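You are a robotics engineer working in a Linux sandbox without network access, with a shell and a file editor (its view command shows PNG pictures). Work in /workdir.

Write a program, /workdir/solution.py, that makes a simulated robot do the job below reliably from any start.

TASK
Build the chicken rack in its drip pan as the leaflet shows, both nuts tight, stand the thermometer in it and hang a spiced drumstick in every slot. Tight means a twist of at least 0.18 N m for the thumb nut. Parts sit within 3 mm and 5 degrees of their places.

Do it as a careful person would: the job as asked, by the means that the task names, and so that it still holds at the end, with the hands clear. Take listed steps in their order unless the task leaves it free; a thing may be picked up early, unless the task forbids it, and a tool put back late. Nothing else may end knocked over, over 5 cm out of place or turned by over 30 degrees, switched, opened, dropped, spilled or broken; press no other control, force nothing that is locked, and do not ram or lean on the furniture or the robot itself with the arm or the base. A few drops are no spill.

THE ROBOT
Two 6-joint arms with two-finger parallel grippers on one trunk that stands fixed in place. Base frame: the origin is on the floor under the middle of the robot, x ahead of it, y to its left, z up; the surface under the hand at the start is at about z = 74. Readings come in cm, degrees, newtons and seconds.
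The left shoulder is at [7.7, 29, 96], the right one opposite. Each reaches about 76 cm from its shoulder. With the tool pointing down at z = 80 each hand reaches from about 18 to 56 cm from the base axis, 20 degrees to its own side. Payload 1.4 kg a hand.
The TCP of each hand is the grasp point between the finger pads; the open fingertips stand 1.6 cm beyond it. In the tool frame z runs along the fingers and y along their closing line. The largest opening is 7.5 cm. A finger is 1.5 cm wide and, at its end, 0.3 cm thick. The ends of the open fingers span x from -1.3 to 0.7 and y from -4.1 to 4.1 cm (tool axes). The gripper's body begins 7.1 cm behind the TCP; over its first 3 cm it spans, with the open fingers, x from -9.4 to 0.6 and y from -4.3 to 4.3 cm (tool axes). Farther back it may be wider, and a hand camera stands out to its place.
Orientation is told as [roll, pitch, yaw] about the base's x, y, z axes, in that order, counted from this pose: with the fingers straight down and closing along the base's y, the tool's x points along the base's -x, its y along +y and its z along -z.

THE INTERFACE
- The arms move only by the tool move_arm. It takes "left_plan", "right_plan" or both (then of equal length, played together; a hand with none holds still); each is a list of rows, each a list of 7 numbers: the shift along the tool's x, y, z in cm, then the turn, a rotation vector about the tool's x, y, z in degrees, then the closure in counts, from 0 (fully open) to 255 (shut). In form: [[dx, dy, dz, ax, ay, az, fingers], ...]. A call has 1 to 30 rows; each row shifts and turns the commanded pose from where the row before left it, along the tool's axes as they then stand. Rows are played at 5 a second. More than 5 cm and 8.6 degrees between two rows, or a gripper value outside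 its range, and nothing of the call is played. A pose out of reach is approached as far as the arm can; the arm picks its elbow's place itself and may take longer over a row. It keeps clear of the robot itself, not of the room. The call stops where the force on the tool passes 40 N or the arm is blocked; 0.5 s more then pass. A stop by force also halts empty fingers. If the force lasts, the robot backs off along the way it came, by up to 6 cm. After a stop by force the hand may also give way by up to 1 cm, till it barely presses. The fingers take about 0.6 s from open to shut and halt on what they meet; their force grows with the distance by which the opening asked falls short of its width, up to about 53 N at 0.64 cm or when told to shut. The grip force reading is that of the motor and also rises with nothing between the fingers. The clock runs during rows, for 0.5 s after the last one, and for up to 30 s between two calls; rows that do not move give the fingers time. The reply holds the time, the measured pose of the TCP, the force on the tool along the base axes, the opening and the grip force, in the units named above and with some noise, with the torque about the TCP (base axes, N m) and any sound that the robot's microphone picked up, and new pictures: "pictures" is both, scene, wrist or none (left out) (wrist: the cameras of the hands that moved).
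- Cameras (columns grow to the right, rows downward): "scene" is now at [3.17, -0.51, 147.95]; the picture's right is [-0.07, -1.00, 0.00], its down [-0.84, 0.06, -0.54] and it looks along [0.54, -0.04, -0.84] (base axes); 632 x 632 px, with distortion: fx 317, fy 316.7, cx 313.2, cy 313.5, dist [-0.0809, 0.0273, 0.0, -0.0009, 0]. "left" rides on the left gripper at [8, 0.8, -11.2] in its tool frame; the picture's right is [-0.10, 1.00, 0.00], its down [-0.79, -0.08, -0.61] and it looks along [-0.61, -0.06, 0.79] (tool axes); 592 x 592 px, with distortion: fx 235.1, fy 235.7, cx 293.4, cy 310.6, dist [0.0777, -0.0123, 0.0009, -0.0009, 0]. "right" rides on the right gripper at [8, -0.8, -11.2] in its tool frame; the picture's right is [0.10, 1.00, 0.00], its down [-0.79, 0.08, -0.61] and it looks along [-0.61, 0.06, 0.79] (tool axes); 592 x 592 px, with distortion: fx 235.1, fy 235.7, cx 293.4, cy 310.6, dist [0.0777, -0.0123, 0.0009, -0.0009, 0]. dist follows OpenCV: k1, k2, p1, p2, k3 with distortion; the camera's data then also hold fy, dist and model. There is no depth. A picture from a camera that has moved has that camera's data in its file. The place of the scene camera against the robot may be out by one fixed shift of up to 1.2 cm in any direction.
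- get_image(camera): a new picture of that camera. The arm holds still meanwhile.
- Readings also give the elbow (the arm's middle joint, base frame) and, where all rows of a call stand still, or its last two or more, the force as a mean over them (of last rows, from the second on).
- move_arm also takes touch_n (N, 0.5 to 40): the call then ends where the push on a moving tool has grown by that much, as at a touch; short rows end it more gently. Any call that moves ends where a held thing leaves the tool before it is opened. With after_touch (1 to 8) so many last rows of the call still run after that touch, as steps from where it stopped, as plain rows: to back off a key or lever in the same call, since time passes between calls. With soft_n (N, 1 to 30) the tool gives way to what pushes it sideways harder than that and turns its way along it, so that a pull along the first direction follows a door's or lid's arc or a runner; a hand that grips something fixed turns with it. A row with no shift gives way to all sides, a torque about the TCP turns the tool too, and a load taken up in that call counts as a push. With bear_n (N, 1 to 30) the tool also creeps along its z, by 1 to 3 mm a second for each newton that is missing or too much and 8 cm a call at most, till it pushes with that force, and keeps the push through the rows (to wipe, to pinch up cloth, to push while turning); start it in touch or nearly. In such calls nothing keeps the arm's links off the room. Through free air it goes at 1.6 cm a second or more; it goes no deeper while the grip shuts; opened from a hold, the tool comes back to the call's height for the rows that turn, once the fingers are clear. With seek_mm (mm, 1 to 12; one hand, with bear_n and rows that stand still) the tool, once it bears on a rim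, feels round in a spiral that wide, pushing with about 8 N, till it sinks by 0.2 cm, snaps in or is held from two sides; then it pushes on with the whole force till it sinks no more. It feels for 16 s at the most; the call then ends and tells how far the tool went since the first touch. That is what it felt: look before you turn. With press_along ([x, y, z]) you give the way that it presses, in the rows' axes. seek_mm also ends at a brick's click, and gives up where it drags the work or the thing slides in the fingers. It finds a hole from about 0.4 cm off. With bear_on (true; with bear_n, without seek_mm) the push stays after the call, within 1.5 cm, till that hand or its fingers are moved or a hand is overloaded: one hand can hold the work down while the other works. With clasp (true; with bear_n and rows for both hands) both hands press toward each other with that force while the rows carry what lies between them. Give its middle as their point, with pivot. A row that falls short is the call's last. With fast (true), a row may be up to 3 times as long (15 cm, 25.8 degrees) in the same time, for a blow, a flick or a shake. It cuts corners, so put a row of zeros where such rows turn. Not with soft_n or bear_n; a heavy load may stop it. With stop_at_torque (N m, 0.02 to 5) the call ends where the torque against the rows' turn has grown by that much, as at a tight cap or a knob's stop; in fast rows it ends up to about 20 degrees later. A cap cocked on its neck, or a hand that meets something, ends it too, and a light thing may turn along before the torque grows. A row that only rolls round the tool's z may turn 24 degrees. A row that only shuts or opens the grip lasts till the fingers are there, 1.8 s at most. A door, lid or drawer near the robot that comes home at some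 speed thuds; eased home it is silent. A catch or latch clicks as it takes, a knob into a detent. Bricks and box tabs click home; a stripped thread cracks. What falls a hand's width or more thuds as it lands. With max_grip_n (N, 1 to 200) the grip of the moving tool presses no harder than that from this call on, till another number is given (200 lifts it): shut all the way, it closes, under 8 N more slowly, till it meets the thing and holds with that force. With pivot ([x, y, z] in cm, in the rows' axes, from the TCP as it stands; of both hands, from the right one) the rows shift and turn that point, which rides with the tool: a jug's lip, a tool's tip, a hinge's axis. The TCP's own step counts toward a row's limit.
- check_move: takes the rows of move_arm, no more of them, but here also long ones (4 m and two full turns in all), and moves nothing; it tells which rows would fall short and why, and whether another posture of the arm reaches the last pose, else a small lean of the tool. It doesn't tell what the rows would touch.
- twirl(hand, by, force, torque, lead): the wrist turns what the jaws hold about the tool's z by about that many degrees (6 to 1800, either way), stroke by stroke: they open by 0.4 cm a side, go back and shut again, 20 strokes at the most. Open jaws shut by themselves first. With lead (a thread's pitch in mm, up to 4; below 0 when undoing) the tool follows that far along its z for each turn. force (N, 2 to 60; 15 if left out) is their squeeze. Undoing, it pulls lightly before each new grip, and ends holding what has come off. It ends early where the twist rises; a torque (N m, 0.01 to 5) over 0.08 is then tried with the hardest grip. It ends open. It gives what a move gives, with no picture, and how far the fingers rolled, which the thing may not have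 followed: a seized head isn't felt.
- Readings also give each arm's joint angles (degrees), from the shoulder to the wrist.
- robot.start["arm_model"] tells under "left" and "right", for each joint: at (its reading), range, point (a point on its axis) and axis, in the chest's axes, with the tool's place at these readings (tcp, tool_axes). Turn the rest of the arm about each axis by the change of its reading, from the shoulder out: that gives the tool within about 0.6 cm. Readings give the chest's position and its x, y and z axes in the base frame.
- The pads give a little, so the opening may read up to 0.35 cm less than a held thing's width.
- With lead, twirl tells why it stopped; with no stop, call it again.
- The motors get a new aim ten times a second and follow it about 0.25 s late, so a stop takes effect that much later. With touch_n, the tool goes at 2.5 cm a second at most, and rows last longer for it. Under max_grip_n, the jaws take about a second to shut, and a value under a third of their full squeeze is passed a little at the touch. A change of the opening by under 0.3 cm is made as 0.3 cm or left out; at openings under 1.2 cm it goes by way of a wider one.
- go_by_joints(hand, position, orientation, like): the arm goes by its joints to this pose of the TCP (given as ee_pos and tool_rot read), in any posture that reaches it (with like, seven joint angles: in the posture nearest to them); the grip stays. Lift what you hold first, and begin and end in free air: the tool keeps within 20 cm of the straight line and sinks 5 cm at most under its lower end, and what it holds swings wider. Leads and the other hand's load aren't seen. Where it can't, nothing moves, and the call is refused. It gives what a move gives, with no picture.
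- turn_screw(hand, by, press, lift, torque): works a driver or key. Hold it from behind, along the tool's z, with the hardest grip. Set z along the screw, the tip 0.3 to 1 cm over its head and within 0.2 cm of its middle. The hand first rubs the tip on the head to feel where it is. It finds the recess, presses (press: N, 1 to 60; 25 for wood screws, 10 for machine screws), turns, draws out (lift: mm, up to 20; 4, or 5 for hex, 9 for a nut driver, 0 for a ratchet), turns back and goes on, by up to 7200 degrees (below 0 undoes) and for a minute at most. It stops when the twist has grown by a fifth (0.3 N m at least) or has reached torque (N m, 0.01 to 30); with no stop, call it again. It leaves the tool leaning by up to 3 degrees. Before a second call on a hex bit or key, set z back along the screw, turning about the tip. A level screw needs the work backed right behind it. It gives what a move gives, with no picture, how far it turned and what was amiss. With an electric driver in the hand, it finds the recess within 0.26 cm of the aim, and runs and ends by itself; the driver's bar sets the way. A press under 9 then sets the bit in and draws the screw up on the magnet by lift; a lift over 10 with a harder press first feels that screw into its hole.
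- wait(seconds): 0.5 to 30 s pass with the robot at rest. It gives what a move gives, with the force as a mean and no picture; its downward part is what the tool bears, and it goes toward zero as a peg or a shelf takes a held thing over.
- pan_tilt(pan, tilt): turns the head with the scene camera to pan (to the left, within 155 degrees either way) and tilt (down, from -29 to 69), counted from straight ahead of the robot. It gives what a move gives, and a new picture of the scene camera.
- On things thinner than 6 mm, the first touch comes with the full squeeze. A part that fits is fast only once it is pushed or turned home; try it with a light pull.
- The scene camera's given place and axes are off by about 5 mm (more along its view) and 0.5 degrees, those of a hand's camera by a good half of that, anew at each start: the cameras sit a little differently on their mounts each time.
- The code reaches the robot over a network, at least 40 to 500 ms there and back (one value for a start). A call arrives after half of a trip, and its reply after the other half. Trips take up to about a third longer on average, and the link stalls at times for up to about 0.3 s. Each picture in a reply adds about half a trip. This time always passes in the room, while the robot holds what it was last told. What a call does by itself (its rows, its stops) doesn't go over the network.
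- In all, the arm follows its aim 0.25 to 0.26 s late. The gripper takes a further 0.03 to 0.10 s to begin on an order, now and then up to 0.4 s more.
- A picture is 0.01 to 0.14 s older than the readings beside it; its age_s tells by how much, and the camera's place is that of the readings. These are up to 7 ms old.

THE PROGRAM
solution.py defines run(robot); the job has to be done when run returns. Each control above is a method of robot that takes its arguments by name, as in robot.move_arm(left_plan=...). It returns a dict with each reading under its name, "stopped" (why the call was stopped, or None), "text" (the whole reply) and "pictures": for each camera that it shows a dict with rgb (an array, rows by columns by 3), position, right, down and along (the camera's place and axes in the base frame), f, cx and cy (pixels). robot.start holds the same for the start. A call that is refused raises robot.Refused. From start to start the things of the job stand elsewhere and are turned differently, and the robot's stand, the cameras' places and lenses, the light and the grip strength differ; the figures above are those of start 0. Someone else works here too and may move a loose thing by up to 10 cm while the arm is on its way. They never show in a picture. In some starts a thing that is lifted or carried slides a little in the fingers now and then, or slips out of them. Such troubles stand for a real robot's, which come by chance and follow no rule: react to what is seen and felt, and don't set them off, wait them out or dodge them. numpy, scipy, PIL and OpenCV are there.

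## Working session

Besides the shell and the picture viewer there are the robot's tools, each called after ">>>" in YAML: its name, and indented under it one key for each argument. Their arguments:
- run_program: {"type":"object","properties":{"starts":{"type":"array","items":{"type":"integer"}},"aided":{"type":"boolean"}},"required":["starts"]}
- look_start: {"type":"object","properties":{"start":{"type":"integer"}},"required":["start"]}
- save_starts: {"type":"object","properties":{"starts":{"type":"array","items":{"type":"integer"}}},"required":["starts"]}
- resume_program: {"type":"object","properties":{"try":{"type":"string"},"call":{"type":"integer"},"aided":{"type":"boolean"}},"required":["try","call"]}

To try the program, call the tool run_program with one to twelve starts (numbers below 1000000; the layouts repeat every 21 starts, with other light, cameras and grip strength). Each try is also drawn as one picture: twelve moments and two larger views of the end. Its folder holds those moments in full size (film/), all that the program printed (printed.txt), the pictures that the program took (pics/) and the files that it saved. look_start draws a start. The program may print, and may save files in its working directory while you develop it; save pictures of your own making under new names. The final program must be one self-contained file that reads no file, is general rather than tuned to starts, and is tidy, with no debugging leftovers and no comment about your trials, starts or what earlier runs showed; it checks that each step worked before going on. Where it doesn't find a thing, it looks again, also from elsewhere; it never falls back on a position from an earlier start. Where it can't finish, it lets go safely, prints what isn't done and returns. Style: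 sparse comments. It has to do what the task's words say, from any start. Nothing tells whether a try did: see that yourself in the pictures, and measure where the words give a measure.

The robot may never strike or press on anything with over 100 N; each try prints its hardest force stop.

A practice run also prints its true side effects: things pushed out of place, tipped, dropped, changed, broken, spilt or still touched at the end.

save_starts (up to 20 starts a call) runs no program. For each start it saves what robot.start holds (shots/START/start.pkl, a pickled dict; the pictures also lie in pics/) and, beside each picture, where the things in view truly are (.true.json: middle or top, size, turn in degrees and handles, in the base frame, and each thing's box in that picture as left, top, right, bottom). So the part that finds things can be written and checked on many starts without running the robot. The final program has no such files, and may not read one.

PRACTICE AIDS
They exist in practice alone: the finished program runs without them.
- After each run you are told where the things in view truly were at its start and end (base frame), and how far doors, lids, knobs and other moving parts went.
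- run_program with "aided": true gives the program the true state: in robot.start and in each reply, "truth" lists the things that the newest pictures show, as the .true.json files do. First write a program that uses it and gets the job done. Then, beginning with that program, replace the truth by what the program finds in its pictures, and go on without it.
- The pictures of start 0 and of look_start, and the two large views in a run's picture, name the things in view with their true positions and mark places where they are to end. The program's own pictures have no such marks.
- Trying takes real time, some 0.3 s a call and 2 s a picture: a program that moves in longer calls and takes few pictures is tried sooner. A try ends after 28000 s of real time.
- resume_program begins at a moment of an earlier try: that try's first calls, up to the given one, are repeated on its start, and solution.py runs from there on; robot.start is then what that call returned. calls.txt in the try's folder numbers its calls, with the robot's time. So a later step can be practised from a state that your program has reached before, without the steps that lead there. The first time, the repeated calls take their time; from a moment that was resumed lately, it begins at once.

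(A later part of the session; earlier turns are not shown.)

>>> run_program:
  starts: [25,18,6,46,45,51,52,44,54,61,43,47]
  aided: true

```text
start 25: the program ran to its end; ended at 328 s after 158 calls; force stops 0; side effects: none; picture: runs/034_start25/film.png
truly, at the start (base frame, cm): drip pan middle [36.1, -5.2, 75.0], turned -80.0 degrees; rack upright middle [22.7, -44.5, 82.2], turned -84.0 degrees; rack upright middle [30.7, -46.0, 82.2], turned -102.0 degrees; cross brace middle [34.9, 41.1, 74.6], turned -91.0 degrees; slotted rail middle [37.6, 29.2, 75.0], turned -87.0 degrees; oven thermometer middle [55.2, -49.7, 75.8], turned -49.0 degrees; spiced drumstick middle [20.0, 14.9, 76.5], turned 179.0 degrees; spiced drumstick middle [27.0, 14.8, 76.5], turned 179.0 degrees; spiced drumstick middle [34.0, 14.6, 76.5], turned 179.0 degrees; spiced drumstick middle [41.0, 14.5, 76.5], turned 179.0 degrees; spiced drumstick middle [48.0, 14.4, 76.5], turned 179.0 degrees; spiced drumstick middle [22.4, -25.7, 76.5], turned -2.0 degrees; spiced drumstick middle [29.4, -25.9, 76.5], turned -2.0 degrees; spiced drumstick middle [36.4, -26.2, 76.5], turned -2.0 degrees; spiced drumstick middle [43.4, -26.5, 76.5], turned -2.0 degrees; spiced drumstick middle [50.4, -26.7, 76.5], turned -2.0 degrees
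truly, at the end (base frame, cm): drip pan middle [36.1, -5.2, 75.0], turned -80.0 degrees; rack upright middle [22.9, -7.4, 82.6], turned -80.0 degrees; rack upright middle [49.3, -2.9, 82.6], turned -80.0 degrees; cross brace middle [36.2, -5.2, 76.2], turned -80.0 degrees; slotted rail middle [37.6, 29.2, 75.0], turned -87.0 degrees; oven thermometer middle [55.2, -49.7, 75.8], turned -49.0 degrees; spiced drumstick middle [20.0, 14.9, 76.5], turned 179.0 degrees; spiced drumstick middle [27.0, 14.8, 76.5], turned 179.0 degrees; spiced drumstick middle [34.0, 14.6, 76.5], turned 179.0 degrees; spiced drumstick middle [41.0, 14.5, 76.5], turned 179.0 degrees; spiced drumstick middle [48.0, 14.4, 76.5], turned 179.0 degrees; spiced drumstick middle [22.4, -25.7, 76.5], turned -2.0 degrees; spiced drumstick middle [29.4, -25.9, 76.5], turned -2.0 degrees; spiced drumstick middle [36.4, -26.2, 76.5], turned -2.0 degrees; spiced drumstick middle [43.4, -26.5, 76.5], turned -2.0 degrees; spiced drumstick middle [50.4, -26.7, 76.5], turned -2.0 degrees
open: 0

start 18: the program ran to its end; ended at 1225 s after 588 calls; force stops 0; side effects: cr post0 is still touched; cr brace is still touched; picture: runs/034_start18/film.png
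truly, at the start (base frame, cm): drip pan middle [37.3, -1.6, 75.0], turned -89.0 degrees; rack upright middle [25.3, -45.1, 82.2], turned -70.0 degrees; rack upright middle [43.4, -42.5, 82.2], turned -77.0 degrees; cross brace middle [44.3, 45.6, 74.6], turned -91.0 degrees; slotted rail middle [46.4, 34.6, 75.0], turned -93.0 degrees; oven thermometer middle [63.8, -45.3, 75.8], turned 141.0 degrees; spiced drumstick middle [24.4, 19.3, 76.5], turned 177.0 degrees; spiced drumstick middle [31.4, 19.0, 76.5], turned 177.0 degrees; spiced drumstick middle [38.4, 18.6, 76.5], turned 177.0 degrees; spiced drumstick middle [45.4, 18.3, 76.5], turned 177.0 degrees; spiced drumstick middle [52.4, 18.0, 76.5], turned 177.0 degrees; spiced drumstick middle [26.5, -26.1, 76.5], turned 1.0 degrees; spiced drumstick middle [33.5, -26.0, 76.5], turned 1.0 degrees; spiced drumstick middle [40.5, -25.9, 76.5], turned 1.0 degrees; spiced drumstick middle [47.5, -25.7, 76.5], turned 1.0 degrees; spiced drumstick middle [54.5, -25.6, 76.5], turned 1.0 degrees
truly, at the end (base frame, cm): drip pan middle [35.5, -3.9, 75.0], turned -82.0 degrees; rack upright middle [18.5, -6.4, 82.3], turned -82.0 degrees; rack upright middle [48.8, -1.9, 82.6], turned -82.0 degrees; cross brace middle [19.9, -46.1, 104.0], turned -55.0 degrees; slotted rail middle [46.4, 34.6, 75.0], turned -93.0 degrees; oven thermometer middle [63.8, -45.3, 75.8], turned 141.0 degrees; spiced drumstick middle [24.4, 19.3, 76.5], turned 177.0 degrees; spiced drumstick middle [31.4, 19.0, 76.5], turned 177.0 degrees; spiced drumstick middle [38.4, 18.6, 76.5], turned 177.0 degrees; spiced drumstick middle [45.4, 18.3, 76.5], turned 177.0 degrees; spiced drumstick middle [52.4, 18.0, 76.5], turned 177.0 degrees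; spiced drumstick middle [26.5, -26.1, 76.5], turned 1.0 degrees; spiced drumstick middle [33.5, -26.0, 76.5], turned 1.0 degrees; spiced drumstick middle [40.5, -25.9, 76.5], turned 1.0 degrees; spiced drumstick middle [47.5, -25.7, 76.5], turned 1.0 degrees; spiced drumstick middle [54.5, -25.6, 76.5], turned 1.0 degrees
open: 1

start 6: the program ran to its end; ended at 477 s after 214 calls; force stops 0; side effects: none; picture: runs/034_start6/film.png
truly, at the start (base frame, cm): drip pan middle [43.4, -1.7, 75.0], turned -82.0 degrees; rack upright middle [33.7, -42.7, 82.2], turned -86.0 degrees; rack upright middle [41.5, -38.2, 82.2], turned -68.0 degrees; cross brace middle [50.2, 43.3, 74.6], turned 97.0 degrees; slotted rail middle [44.9, 33.7, 75.0], turned -86.0 degrees; oven thermometer middle [57.1, -52.3, 75.8], turned -41.0 degrees; spiced drumstick middle [31.2, 17.5, 76.5], turned -179.0 degrees; spiced drumstick middle [38.2, 17.6, 76.5], turned -179.0 degrees; spiced drumstick middle [45.2, 17.7, 76.5], turned -179.0 degrees; spiced drumstick middle [52.2, 17.8, 76.5], turned -179.0 degrees; spiced drumstick middle [59.2, 17.9, 76.5], turned -179.0 degrees; spiced drumstick middle [31.8, -22.0, 76.5], turned 1.0 degrees; spiced drumstick middle [38.8, -21.9, 76.5], turned 1.0 degrees; spiced drumstick middle [45.8, -21.7, 76.5], turned 1.0 degrees; spiced drumstick middle [52.8, -21.6, 76.5], turned 1.0 degrees; spiced drumstick middle [59.8, -21.4, 76.5], turned 1.0 degrees
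truly, at the end (base frame, cm): drip pan middle [43.4, -1.7, 75.0], turned -82.0 degrees; rack upright middle [30.1, -3.5, 82.6], turned 98.0 degrees; rack upright middle [56.8, 0.1, 82.6], turned -82.0 degrees; cross brace middle [43.5, -1.7, 76.2], turned 97.0 degrees; slotted rail middle [44.9, 33.7, 75.0], turned -86.0 degrees; oven thermometer middle [57.1, -52.3, 75.8], turned -41.0 degrees; spiced drumstick middle [31.2, 17.5, 76.5], turned -179.0 degrees; spiced drumstick middle [38.2, 17.6, 76.5], turned -179.0 degrees; spiced drumstick middle [45.2, 17.7, 76.5], turned -179.0 degrees; spiced drumstick middle [52.2, 17.8, 76.5], turned -179.0 degrees; spiced drumstick middle [59.2, 17.9, 76.5], turned -179.0 degrees; spiced drumstick middle [31.8, -22.0, 76.5], turned 1.0 degrees; spiced drumstick middle [38.8, -21.9, 76.5], turned 1.0 degrees; spiced drumstick middle [45.8, -21.7, 76.5], turned 1.0 degrees; spiced drumstick middle [52.8, -21.6, 76.5], turned 1.0 degrees; spiced drumstick middle [59.8, -21.4, 76.5], turned 1.0 degrees
open: 0

start 46: the program ran to its end; ended at 443 s after 201 calls; force stops 1, the hardest at 40 N; side effects: none; picture: runs/034_start46/film.png
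truly, at the start (base frame, cm): drip pan middle [36.1, -5.2, 75.0], turned -80.0 degrees; rack upright middle [22.7, -44.5, 82.2], turned -84.0 degrees; rack upright middle [30.7, -46.0, 82.2], turned -102.0 degrees; cross brace middle [34.9, 41.1, 74.6], turned -91.0 degrees; slotted rail middle [37.6, 29.2, 75.0], turned -87.0 degrees; oven thermometer middle [55.2, -49.7, 75.8], turned -49.0 degrees; spiced drumstick middle [20.0, 14.9, 76.5], turned 179.0 degrees; spiced drumstick middle [27.0, 14.8, 76.5], turned 179.0 degrees; spiced drumstick middle [34.0, 14.6, 76.5], turned 179.0 degrees; spiced drumstick middle [41.0, 14.5, 76.5], turned 179.0 degrees; spiced drumstick middle [48.0, 14.4, 76.5], turned 179.0 degrees; spiced drumstick middle [22.4, -25.7, 76.5], turned -2.0 degrees; spiced drumstick middle [29.4, -25.9, 76.5], turned -2.0 degrees; spiced drumstick middle [36.4, -26.2, 76.5], turned -2.0 degrees; spiced drumstick middle [43.4, -26.5, 76.5], turned -2.0 degrees; spiced drumstick middle [50.4, -26.7, 76.5], turned -2.0 degrees
truly, at the end (base frame, cm): drip pan middle [38.6, -6.4, 75.0], turned -82.0 degrees; rack upright middle [25.2, -8.2, 82.6], turned -82.0 degrees; rack upright middle [51.9, -4.5, 82.6], turned 98.0 degrees; cross brace middle [38.5, -6.4, 76.2], turned -82.0 degrees; slotted rail middle [37.6, 29.2, 75.0], turned -87.0 degrees; oven thermometer middle [55.2, -49.7, 75.8], turned -49.0 degrees; spiced drumstick middle [20.0, 14.9, 76.5], turned 179.0 degrees; spiced drumstick middle [27.0, 14.8, 76.5], turned 179.0 degrees; spiced drumstick middle [34.0, 14.6, 76.5], turned 179.0 degrees; spiced drumstick middle [41.0, 14.5, 76.5], turned 179.0 degrees; spiced drumstick middle [48.0, 14.4, 76.5], turned 179.0 degrees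; spiced drumstick middle [22.4, -25.7, 76.5], turned -2.0 degrees; spiced drumstick middle [29.4, -25.9, 76.5], turned -2.0 degrees; spiced drumstick middle [36.4, -26.2, 76.5], turned -2.0 degrees; spiced drumstick middle [43.4, -26.5, 76.5], turned -2.0 degrees; spiced drumstick middle [50.4, -26.7, 76.5], turned -2.0 degrees
open: 0

start 45: the program ran to its end; ended at 304 s after 157 calls; force stops 0; side effects: none; picture: runs/034_start45/film.png
truly, at the start (base frame, cm): drip pan middle [44.9, -10.4, 75.0], turned 87.0 degrees; rack upright middle [33.7, -47.5, 82.2], turned -79.0 degrees; rack upright middle [40.3, -46.7, 82.2], turned -92.0 degrees; cross brace middle [49.4, 39.4, 74.6], turned -87.0 degrees; slotted rail middle [43.9, 29.3, 75.0], turned -93.0 degrees; oven thermometer middle [27.2, -47.7, 75.8], turned 6.0 degrees; spiced drumstick middle [32.9, 14.6, 76.5], turned 176.0 degrees; spiced drumstick middle [39.9, 14.1, 76.5], turned 176.0 degrees; spiced drumstick middle [46.9, 13.7, 76.5], turned 176.0 degrees; spiced drumstick middle [53.9, 13.2, 76.5], turned 176.0 degrees; spiced drumstick middle [60.9, 12.8, 76.5], turned 176.0 degrees; spiced drumstick middle [31.8, -28.9, 76.5], turned -5.0 degrees; spiced drumstick middle [38.7, -29.5, 76.5], turned -5.0 degrees; spiced drumstick middle [45.7, -30.2, 76.5], turned -5.0 degrees; spiced drumstick middle [52.7, -30.8, 76.5], turned -5.0 degrees; spiced drumstick middle [59.6, -31.4, 76.5], turned -5.0 degrees
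truly, at the end (base frame, cm): drip pan middle [44.9, -10.4, 75.0], turned 87.0 degrees; rack upright middle [58.3, -11.2, 82.6], turned -93.0 degrees; rack upright middle [31.4, -9.7, 82.6], turned 86.0 degrees; cross brace middle [45.0, -10.5, 76.2], turned -93.0 degrees; slotted rail middle [43.9, 29.3, 75.0], turned -93.0 degrees; oven thermometer middle [27.2, -47.7, 75.8], turned 6.0 degrees; spiced drumstick middle [32.9, 14.6, 76.5], turned 176.0 degrees; spiced drumstick middle [39.9, 14.1, 76.5], turned 176.0 degrees; spiced drumstick middle [46.9, 13.7, 76.5], turned 176.0 degrees; spiced drumstick middle [53.9, 13.2, 76.5], turned 176.0 degrees; spiced drumstick middle [60.9, 12.8, 76.5], turned 176.0 degrees; spiced drumstick middle [31.8, -28.9, 76.5], turned -5.0 degrees; spiced drumstick middle [38.7, -29.5, 76.5], turned -5.0 degrees; spiced drumstick middle [45.7, -30.2, 76.5], turned -5.0 degrees; spiced drumstick middle [52.7, -30.8, 76.5], turned -5.0 degrees; spiced drumstick middle [59.6, -31.4, 76.5], turned -5.0 degrees
open: 0

start 51: the program ran to its end; ended at 384 s after 193 calls; force stops 0; side effects: none; picture: runs/034_start51/film.png
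truly, at the start (base frame, cm): drip pan middle [54.0, -5.2, 75.0], turned -91.0 degrees; rack upright middle [43.6, -42.5, 82.2], turned -102.0 degrees; rack upright middle [51.6, -43.8, 82.2], turned -66.0 degrees; cross brace middle [55.3, 40.6, 74.6], turned 83.0 degrees; slotted rail middle [56.1, 29.7, 75.0], turned -85.0 degrees; oven thermometer middle [76.5, -47.3, 75.8], turned 105.0 degrees; spiced drumstick middle [41.5, 14.6, 76.5], turned 180.0 degrees; spiced drumstick middle [48.5, 14.6, 76.5], turned 180.0 degrees; spiced drumstick middle [55.5, 14.6, 76.5], turned 180.0 degrees; spiced drumstick middle [62.5, 14.5, 76.5], turned 180.0 degrees; spiced drumstick middle [69.5, 14.5, 76.5], turned 180.0 degrees; spiced drumstick middle [40.3, -25.1, 76.5], turned -1.0 degrees; spiced drumstick middle [47.3, -25.3, 76.5], turned -1.0 degrees; spiced drumstick middle [54.3, -25.4, 76.5], turned -1.0 degrees; spiced drumstick middle [61.3, -25.6, 76.5], turned -1.0 degrees; spiced drumstick middle [68.3, -25.7, 76.5], turned -1.0 degrees
truly, at the end (base frame, cm): drip pan middle [46.1, -5.3, 75.0], turned -91.0 degrees; rack upright middle [59.5, -5.5, 82.6], turned -91.0 degrees; rack upright middle [32.6, -5.0, 82.6], turned -91.0 degrees; cross brace middle [46.0, -5.3, 76.2], turned 89.0 degrees; slotted rail middle [56.1, 29.7, 75.0], turned -85.0 degrees; oven thermometer middle [76.5, -47.3, 75.8], turned 105.0 degrees; spiced drumstick middle [41.5, 14.6, 76.5], turned 180.0 degrees; spiced drumstick middle [48.5, 14.6, 76.5], turned 180.0 degrees; spiced drumstick middle [55.5, 14.6, 76.5], turned 180.0 degrees; spiced drumstick middle [62.5, 14.5, 76.5], turned 180.0 degrees; spiced drumstick middle [69.5, 14.5, 76.5], turned 180.0 degrees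; spiced drumstick middle [40.3, -25.1, 76.5], turned -1.0 degrees; spiced drumstick middle [47.3, -25.3, 76.5], turned -1.0 degrees; spiced drumstick middle [54.3, -25.4, 76.5], turned -1.0 degrees; spiced drumstick middle [61.3, -25.6, 76.5], turned -1.0 degrees; spiced drumstick middle [68.3, -25.7, 76.5], turned -1.0 degrees
open: 0

start 52: the program ran to its end; ended at 358 s after 172 calls; force stops 0; side effects: none; picture: runs/034_start52/film.png
truly, at the start (base frame, cm): drip pan middle [56.2, -2.6, 75.0], turned -86.0 degrees; rack upright middle [43.1, -46.0, 82.2], turned -79.0 degrees; rack upright middle [57.2, -46.1, 82.2], turned -81.0 degrees; cross brace middle [51.0, 46.0, 74.6], turned -98.0 degrees; slotted rail middle [54.0, 35.0, 75.0], turned -94.0 degrees; oven thermometer middle [75.2, -35.5, 75.8], turned 24.0 degrees; spiced drumstick middle [42.1, 18.8, 76.5], turned 178.0 degrees; spiced drumstick middle [49.1, 18.6, 76.5], turned 178.0 degrees; spiced drumstick middle [56.1, 18.4, 76.5], turned 178.0 degrees; spiced drumstick middle [63.1, 18.2, 76.5], turned 178.0 degrees; spiced drumstick middle [70.1, 18.1, 76.5], turned 178.0 degrees; spiced drumstick middle [40.9, -22.0, 76.5], turned 0.0 degrees; spiced drumstick middle [47.9, -22.0, 76.5], turned 0.0 degrees; spiced drumstick middle [54.9, -22.0, 76.5], turned 0.0 degrees; spiced drumstick middle [61.9, -22.0, 76.5], turned 0.0 degrees; spiced drumstick middle [68.9, -22.0, 76.5], turned 0.0 degrees
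truly, at the end (base frame, cm): drip pan middle [46.4, -1.7, 75.0], turned -87.0 degrees; rack upright middle [59.8, -1.1, 82.6], turned -87.0 degrees; rack upright middle [33.0, -2.4, 82.6], turned -87.0 degrees; cross brace middle [46.5, -1.8, 76.2], turned -87.0 degrees; slotted rail middle [54.0, 35.0, 75.0], turned -94.0 degrees; oven thermometer middle [75.2, -35.5, 75.8], turned 24.0 degrees; spiced drumstick middle [42.1, 18.8, 76.5], turned 178.0 degrees; spiced drumstick middle [49.1, 18.6, 76.5], turned 178.0 degrees; spiced drumstick middle [56.1, 18.4, 76.5], turned 178.0 degrees; spiced drumstick middle [63.1, 18.2, 76.5], turned 178.0 degrees; spiced drumstick middle [70.1, 18.1, 76.5], turned 178.0 degrees; spiced drumstick middle [40.9, -22.0, 76.5], turned 0.0 degrees; spiced drumstick middle [47.9, -22.0, 76.5], turned 0.0 degrees; spiced drumstick middle [54.9, -22.0, 76.5], turned 0.0 degrees; spiced drumstick middle [61.9, -22.0, 76.5], turned 0.0 degrees; spiced drumstick middle [68.9, -22.0, 76.5], turned 0.0 degrees
open: 0

start 44: the program ran to its end; ended at 671 s after 282 calls; force stops 0; side effects: cr post0 is still touched; cr brace is still touched; picture: runs/034_start44/film.png
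truly, at the start (base frame, cm): drip pan middle [38.6, -5.4, 75.0], turned -92.0 degrees; rack upright middle [27.5, -38.2, 82.2], turned -77.0 degrees; rack upright middle [36.4, -46.1, 82.2], turned -78.0 degrees; cross brace middle [34.5, 45.5, 74.6], turned 106.0 degrees; slotted rail middle [39.2, 32.8, 75.0], turned -89.0 degrees; oven thermometer middle [44.4, -35.5, 75.8], turned 157.0 degrees; spiced drumstick middle [24.1, 17.1, 76.5], turned 178.0 degrees; spiced drumstick middle [31.1, 16.9, 76.5], turned 178.0 degrees; spiced drumstick middle [38.1, 16.7, 76.5], turned 178.0 degrees; spiced drumstick middle [45.1, 16.5, 76.5], turned 178.0 degrees; spiced drumstick middle [52.1, 16.2, 76.5], turned 178.0 degrees; spiced drumstick middle [26.5, -22.7, 76.5], turned 0.0 degrees; spiced drumstick middle [33.5, -22.7, 76.5], turned 0.0 degrees; spiced drumstick middle [40.5, -22.7, 76.5], turned 0.0 degrees; spiced drumstick middle [47.5, -22.7, 76.5], turned 0.0 degrees; spiced drumstick middle [54.5, -22.7, 76.5], turned 0.0 degrees
truly, at the end (base frame, cm): drip pan middle [38.6, -5.5, 75.0], turned -92.0 degrees; rack upright middle [21.2, -5.3, 81.5], turned -88.0 degrees; rack upright middle [52.0, -6.0, 82.6], turned -92.0 degrees; cross brace middle [20.4, -45.5, 104.9], turned 126.0 degrees; slotted rail middle [39.2, 32.8, 75.0], turned -89.0 degrees; oven thermometer middle [44.4, -35.5, 75.8], turned 157.0 degrees; spiced drumstick middle [24.1, 17.1, 76.5], turned 178.0 degrees; spiced drumstick middle [31.1, 16.9, 76.5], turned 178.0 degrees; spiced drumstick middle [38.1, 16.7, 76.5], turned 178.0 degrees; spiced drumstick middle [45.1, 16.5, 76.5], turned 178.0 degrees; spiced drumstick middle [52.1, 16.2, 76.5], turned 178.0 degrees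; spiced drumstick middle [26.5, -22.7, 76.5], turned 0.0 degrees; spiced drumstick middle [33.5, -22.7, 76.5], turned 0.0 degrees; spiced drumstick middle [40.5, -22.7, 76.5], turned 0.0 degrees; spiced drumstick middle [47.5, -22.7, 76.5], turned 0.0 degrees; spiced drumstick middle [54.5, -22.7, 76.5], turned 0.0 degrees
open: 1

start 54: the program ran to its end; ended at 341 s after 147 calls; force stops 0; side effects: none; picture: runs/034_start54/film.png
truly, at the start (base frame, cm): drip pan middle [38.7, -1.9, 75.0], turned 88.0 degrees; rack upright middle [25.0, -39.5, 82.2], turned -75.0 degrees; rack upright middle [33.5, -40.3, 82.2], turned -87.0 degrees; cross brace middle [43.5, 43.1, 74.6], turned -87.0 degrees; slotted rail middle [41.7, 33.4, 75.0], turned -97.0 degrees; oven thermometer middle [41.4, -47.4, 75.8], turned -134.0 degrees; spiced drumstick middle [28.1, 16.3, 76.5], turned -180.0 degrees; spiced drumstick middle [35.1, 16.3, 76.5], turned -180.0 degrees; spiced drumstick middle [42.1, 16.3, 76.5], turned -180.0 degrees; spiced drumstick middle [49.1, 16.3, 76.5], turned -180.0 degrees; spiced drumstick middle [56.1, 16.3, 76.5], turned -180.0 degrees; spiced drumstick middle [28.1, -22.8, 76.5], turned 3.0 degrees; spiced drumstick middle [35.1, -22.5, 76.5], turned 3.0 degrees; spiced drumstick middle [42.1, -22.2, 76.5], turned 3.0 degrees; spiced drumstick middle [49.1, -21.8, 76.5], turned 3.0 degrees; spiced drumstick middle [56.1, -21.5, 76.5], turned 3.0 degrees
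truly, at the end (base frame, cm): drip pan middle [38.7, -1.9, 75.0], turned 88.0 degrees; rack upright middle [25.2, -1.4, 82.6], turned -92.0 degrees; rack upright middle [52.1, -2.3, 82.6], turned 88.0 degrees; cross brace middle [38.6, -1.9, 76.2], turned -92.0 degrees; slotted rail middle [41.7, 33.4, 75.0], turned -97.0 degrees; oven thermometer middle [41.4, -47.4, 75.8], turned -134.0 degrees; spiced drumstick middle [28.1, 16.3, 76.5], turned -180.0 degrees; spiced drumstick middle [35.1, 16.3, 76.5], turned -180.0 degrees; spiced drumstick middle [42.1, 16.3, 76.5], turned -180.0 degrees; spiced drumstick middle [49.1, 16.3, 76.5], turned -180.0 degrees; spiced drumstick middle [56.1, 16.3, 76.5], turned -180.0 degrees; spiced drumstick middle [28.1, -22.8, 76.5], turned 3.0 degrees; spiced drumstick middle [35.1, -22.5, 76.5], turned 3.0 degrees; spiced drumstick middle [42.1, -22.2, 76.5], turned 3.0 degrees; spiced drumstick middle [49.1, -21.8, 76.5], turned 3.0 degrees; spiced drumstick middle [56.1, -21.5, 76.5], turned 3.0 degrees
open: 0

start 61: the program ran to its end; ended at 320 s after 150 calls; force stops 0; side effects: none; picture: runs/034_start61/film.png
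truly, at the start (base frame, cm): drip pan middle [38.5, -2.6, 75.0], turned -83.0 degrees; rack upright middle [25.2, -41.5, 82.2], turned -89.0 degrees; rack upright middle [33.6, -45.6, 82.2], turned -88.0 degrees; cross brace middle [41.8, 44.8, 74.6], turned 69.0 degrees; slotted rail middle [41.0, 31.9, 75.0], turned -86.0 degrees; oven thermometer middle [34.6, -35.4, 75.8], turned 77.0 degrees; spiced drumstick middle [24.8, 16.7, 76.5], turned 180.0 degrees; spiced drumstick middle [31.8, 16.6, 76.5], turned 180.0 degrees; spiced drumstick middle [38.8, 16.6, 76.5], turned 180.0 degrees; spiced drumstick middle [45.8, 16.5, 76.5], turned 180.0 degrees; spiced drumstick middle [52.8, 16.5, 76.5], turned 180.0 degrees; spiced drumstick middle [27.0, -22.4, 76.5], turned 1.0 degrees; spiced drumstick middle [34.0, -22.3, 76.5], turned 1.0 degrees; spiced drumstick middle [41.0, -22.2, 76.5], turned 1.0 degrees; spiced drumstick middle [48.0, -22.2, 76.5], turned 1.0 degrees; spiced drumstick middle [55.0, -22.1, 76.5], turned 1.0 degrees
truly, at the end (base frame, cm): drip pan middle [38.5, -2.6, 75.0], turned -83.0 degrees; rack upright middle [25.2, -4.2, 82.6], turned -83.0 degrees; rack upright middle [51.9, -1.0, 82.6], turned -83.0 degrees; cross brace middle [38.4, -2.6, 76.2], turned 97.0 degrees; slotted rail middle [41.0, 31.9, 75.0], turned -86.0 degrees; oven thermometer middle [34.6, -35.4, 75.8], turned 77.0 degrees; spiced drumstick middle [24.8, 16.7, 76.5], turned 180.0 degrees; spiced drumstick middle [31.8, 16.6, 76.5], turned 180.0 degrees; spiced drumstick middle [38.8, 16.6, 76.5], turned 180.0 degrees; spiced drumstick middle [45.8, 16.5, 76.5], turned 180.0 degrees; spiced drumstick middle [52.8, 16.5, 76.5], turned 180.0 degrees; spiced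 drumstick middle [27.0, -22.4, 76.5], turned 1.0 degrees; spiced drumstick middle [34.0, -22.3, 76.5], turned 1.0 degrees; spiced drumstick middle [41.0, -22.2, 76.5], turned 1.0 degrees; spiced drumstick middle [48.0, -22.2, 76.5], turned 1.0 degrees; spiced drumstick middle [55.0, -22.1, 76.5], turned 1.0 degrees
open: 0

start 43: the program ran to its end; ended at 415 s after 185 calls; force stops 0; side effects: none; picture: runs/034_start43/film.png
truly, at the start (base frame, cm): drip pan middle [52.9, -3.8, 75.0], turned -91.0 degrees; rack upright middle [38.3, -43.2, 82.2], turned -84.0 degrees; rack upright middle [44.0, -41.0, 82.2], turned -90.0 degrees; cross brace middle [54.1, 44.0, 74.6], turned -76.0 degrees; slotted rail middle [46.7, 32.2, 75.0], turned -94.0 degrees; oven thermometer middle [51.7, -47.4, 75.8], turned 64.0 degrees; spiced drumstick middle [37.5, 14.5, 76.5], turned -178.0 degrees; spiced drumstick middle [44.5, 14.8, 76.5], turned -178.0 degrees; spiced drumstick middle [51.5, 15.1, 76.5], turned -178.0 degrees; spiced drumstick middle [58.4, 15.4, 76.5], turned -178.0 degrees; spiced drumstick middle [65.4, 15.7, 76.5], turned -178.0 degrees; spiced drumstick middle [36.9, -25.7, 76.5], turned 4.0 degrees; spiced drumstick middle [43.9, -25.2, 76.5], turned 4.0 degrees; spiced drumstick middle [50.8, -24.8, 76.5], turned 4.0 degrees; spiced drumstick middle [57.8, -24.3, 76.5], turned 4.0 degrees; spiced drumstick middle [64.8, -23.8, 76.5], turned 4.0 degrees
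truly, at the end (base frame, cm): drip pan middle [44.7, -5.0, 75.0], turned -90.0 degrees; rack upright middle [31.3, -5.0, 82.6], turned -90.0 degrees; rack upright middle [58.1, -5.2, 82.6], turned -90.0 degrees; cross brace middle [44.6, -5.1, 76.2], turned -91.0 degrees; slotted rail middle [46.7, 32.2, 75.0], turned -94.0 degrees; oven thermometer middle [51.7, -47.4, 75.8], turned 64.0 degrees; spiced drumstick middle [37.5, 14.5, 76.5], turned -178.0 degrees; spiced drumstick middle [44.5, 14.8, 76.5], turned -178.0 degrees; spiced drumstick middle [51.5, 15.1, 76.5], turned -178.0 degrees; spiced drumstick middle [58.4, 15.4, 76.5], turned -178.0 degrees; spiced drumstick middle [65.4, 15.7, 76.5], turned -178.0 degrees; spiced drumstick middle [36.9, -25.7, 76.5], turned 4.0 degrees; spiced drumstick middle [43.9, -25.2, 76.5], turned 4.0 degrees; spiced drumstick middle [50.8, -24.8, 76.5], turned 4.0 degrees; spiced drumstick middle [57.8, -24.3, 76.5], turned 4.0 degrees; spiced drumstick middle [64.8, -23.8, 76.5], turned 4.0 degrees
open: 0

start 47: the program ran to its end; ended at 329 s after 166 calls; force stops 0; side effects: none; picture: runs/034_start47/film.png
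truly, at the start (base frame, cm): drip pan middle [52.7, -2.4, 75.0], turned -90.0 degrees; rack upright middle [36.1, -40.2, 82.2], turned -79.0 degrees; rack upright middle [51.5, -38.9, 82.2], turned -113.0 degrees; cross brace middle [52.6, 44.3, 74.6], turned -104.0 degrees; slotted rail middle [49.0, 32.7, 75.0], turned -89.0 degrees; oven thermometer middle [69.1, -44.7, 75.8], turned 134.0 degrees; spiced drumstick middle [36.9, 16.6, 76.5], turned -177.0 degrees; spiced drumstick middle [43.8, 16.9, 76.5], turned -177.0 degrees; spiced drumstick middle [50.8, 17.2, 76.5], turned -177.0 degrees; spiced drumstick middle [57.8, 17.5, 76.5], turned -177.0 degrees; spiced drumstick middle [64.8, 17.8, 76.5], turned -177.0 degrees; spiced drumstick middle [35.5, -24.9, 76.5], turned 3.0 degrees; spiced drumstick middle [42.4, -24.6, 76.5], turned 3.0 degrees; spiced drumstick middle [49.4, -24.2, 76.5], turned 3.0 degrees; spiced drumstick middle [56.4, -23.9, 76.5], turned 3.0 degrees; spiced drumstick middle [63.4, -23.5, 76.5], turned 3.0 degrees
truly, at the end (base frame, cm): drip pan middle [44.4, -3.7, 75.0], turned -89.0 degrees; rack upright middle [30.9, -3.9, 82.6], turned -89.0 degrees; rack upright middle [57.7, -3.6, 82.6], turned -89.0 degrees; cross brace middle [44.4, -3.8, 76.2], turned -89.0 degrees; slotted rail middle [49.0, 32.7, 75.0], turned -89.0 degrees; oven thermometer middle [69.1, -44.7, 75.8], turned 134.0 degrees; spiced drumstick middle [36.9, 16.6, 76.5], turned -177.0 degrees; spiced drumstick middle [43.8, 16.9, 76.5], turned -177.0 degrees; spiced drumstick middle [50.8, 17.2, 76.5], turned -177.0 degrees; spiced drumstick middle [57.8, 17.5, 76.5], turned -177.0 degrees; spiced drumstick middle [64.8, 17.8, 76.5], turned -177.0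 degrees; spiced drumstick middle [35.5, -25.0, 76.5], turned 3.0 degrees; spiced drumstick middle [42.4, -24.6, 76.5], turned 3.0 degrees; spiced drumstick middle [49.4, -24.2, 76.5], turned 3.0 degrees; spiced drumstick middle [56.4, -23.9, 76.5], turned 3.0 degrees; spiced drumstick middle [63.4, -23.5, 76.5], turned 3.0 degrees
open: 0
```

```bash
cd /workdir; wc -l src/*; python v/sum.py '034_start*'
```

```text
    96 src/a_geom.py
   148 src/b_shape.py
   175 src/c_parts.py
   117 src/d_arm.py
   115 src/e_vision.py
   480 src/f_world.py
   181 src/g_find.py
   289 src/h_motion.py
   120 src/i_grasp.py
   185 src/j_look.py
   275 src/k_carry.py
   472 src/l_job.py
  2653 total

== 034_start6
  23 far upright: o o S-0.6 L0.06
  61 near upright: o o S-0.7 L0.06
  102 brace: os S-0.6 o L1.13 L1.13 !!158 the brace does not sit right 
  158 brace: os S-0.8 o L0.06
 END 214 0 open, sim 477 wall 713
== 034_start18
  22 far upright: o o S-0.6 L0.05
  62 near upright: o S-0.5 L0.08
  93 brace: !!106  8 (left hand): the held thing left the tool 
  125 brace: os S1.2 o o S-0.5 o L1.10 L1.12 !!200 the brace does not sit right 
  200 brace: o o o S0.0 o o S-0.2 o o S0.9 o S1.0 o S1.0 o S0.7 o os S-0.8 !!322 the brace did not go in 
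  327 brace: DETOUR o o os o o o S0.2 o o o !!457 the brace drags the pan along  !!474 the brace is not where it was 
  491 brace: os S0.1 o S0.2 os S0.2 os S-0.2 os S-0.1 o S0.0 o S-0.3 !!572 the brace did not go in 
  576 brace: !!576 there is no place for the brace  !!578 there is no place for the brace  !!580 there is no place for the brace 
  580 brace: !!580 there is no place for the brace  !!582 there is no place for the brace 
 END 588 1 open, sim 1225 wall 2223
== 034_start25
  25 far upright: o o S-0.7 L0.04
  59 near upright: o o S-0.5 L0.04
  98 brace: o S-0.6 o L0.07
 END 158 0 open, sim 328 wall 509
== 034_start43
  39 far upright: o os S-0.7 L0.04
  92 near upright: o o S-0.6 L0.08
  129 brace: o S-0.8 o L0.07
 END 185 0 open, sim 415 wall 617
== 034_start44
  24 far upright: o o S-0.6 L0.07
  59 near upright: o S-0.6 L0.04
  94 brace: o os S-0.1 o S-0.7 o L1.22 L1.24 !!159 the brace does not sit right 
  159 brace: o o o o o S0.5 o S0.5 o S0.6 os os !!256  8 (right hand): the arm was blocked  !!261 there is no place for the brace  !!263 there is no place for the brace 
  263 brace: !!263 there is no place for the brace 
  265 brace: !!265 there is no place for the brace  !!267 there is no place for the brace  !!269 there is no place for the brace 
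  269 brace: !!269 there is no place for the brace 
  271 brace: !!271 there is no place for the brace  !!273 there is no place for the brace  !!275 there is no place for the brace 
  275 brace: !!275 there is no place for the brace  !!277 there is no place for the brace 
 END 282 1 open, sim 671 wall 1218
== 034_start45
  22 far upright: o S-0.6 L0.03
  55 near upright: o S-0.7 L0.06
  91 brace: o S-0.0 os S-0.8 o L0.13
 END 157 0 open, sim 304 wall 504
== 034_start46
  22 far upright: !!37  1 (right hand): the force on the tool passed its limit at 40 N (the readings are from after the stop) 
  40 far upright: os S-0.8 L0.13
  97 near upright: o o S-0.4 L0.10
  134 brace: os S0.1 os S-0.6 o L0.10
 END 201 0 open, sim 442 wall 680
== 034_start47
  23 far upright: o S-0.5 L0.06
  74 near upright: o S-0.6 L0.06
  107 brace: o S-0.7 o L0.08
 END 166 0 open, sim 329 wall 504
== 034_start51
  23 far upright: os S-0.5 L0.07
  79 near upright: o o S-0.7 L0.06
  121 brace: o S-0.2 os S-0.0 o S-0.5 o L0.08
 END 193 0 open, sim 384 wall 593
== 034_start52
  21 far upright: o S-0.6 L0.05
  70 near upright: os S-0.7 L0.06
  111 brace: o S-0.7 o L0.09
 END 172 0 open, sim 358 wall 554
== 034_start54
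  21 far upright: o o S-0.6 L0.06
  59 near upright: o S-0.5 L0.07
  92 brace: o S-0.6 o L0.08
 END 147 0 open, sim 341 wall 512
== 034_start61
  21 far upright: o o S-0.5 L0.08
  58 near upright: o o S-0.7 L0.05
  95 brace: os S-0.7 o L0.11
 END 150 0 open, sim 320 wall 506
```

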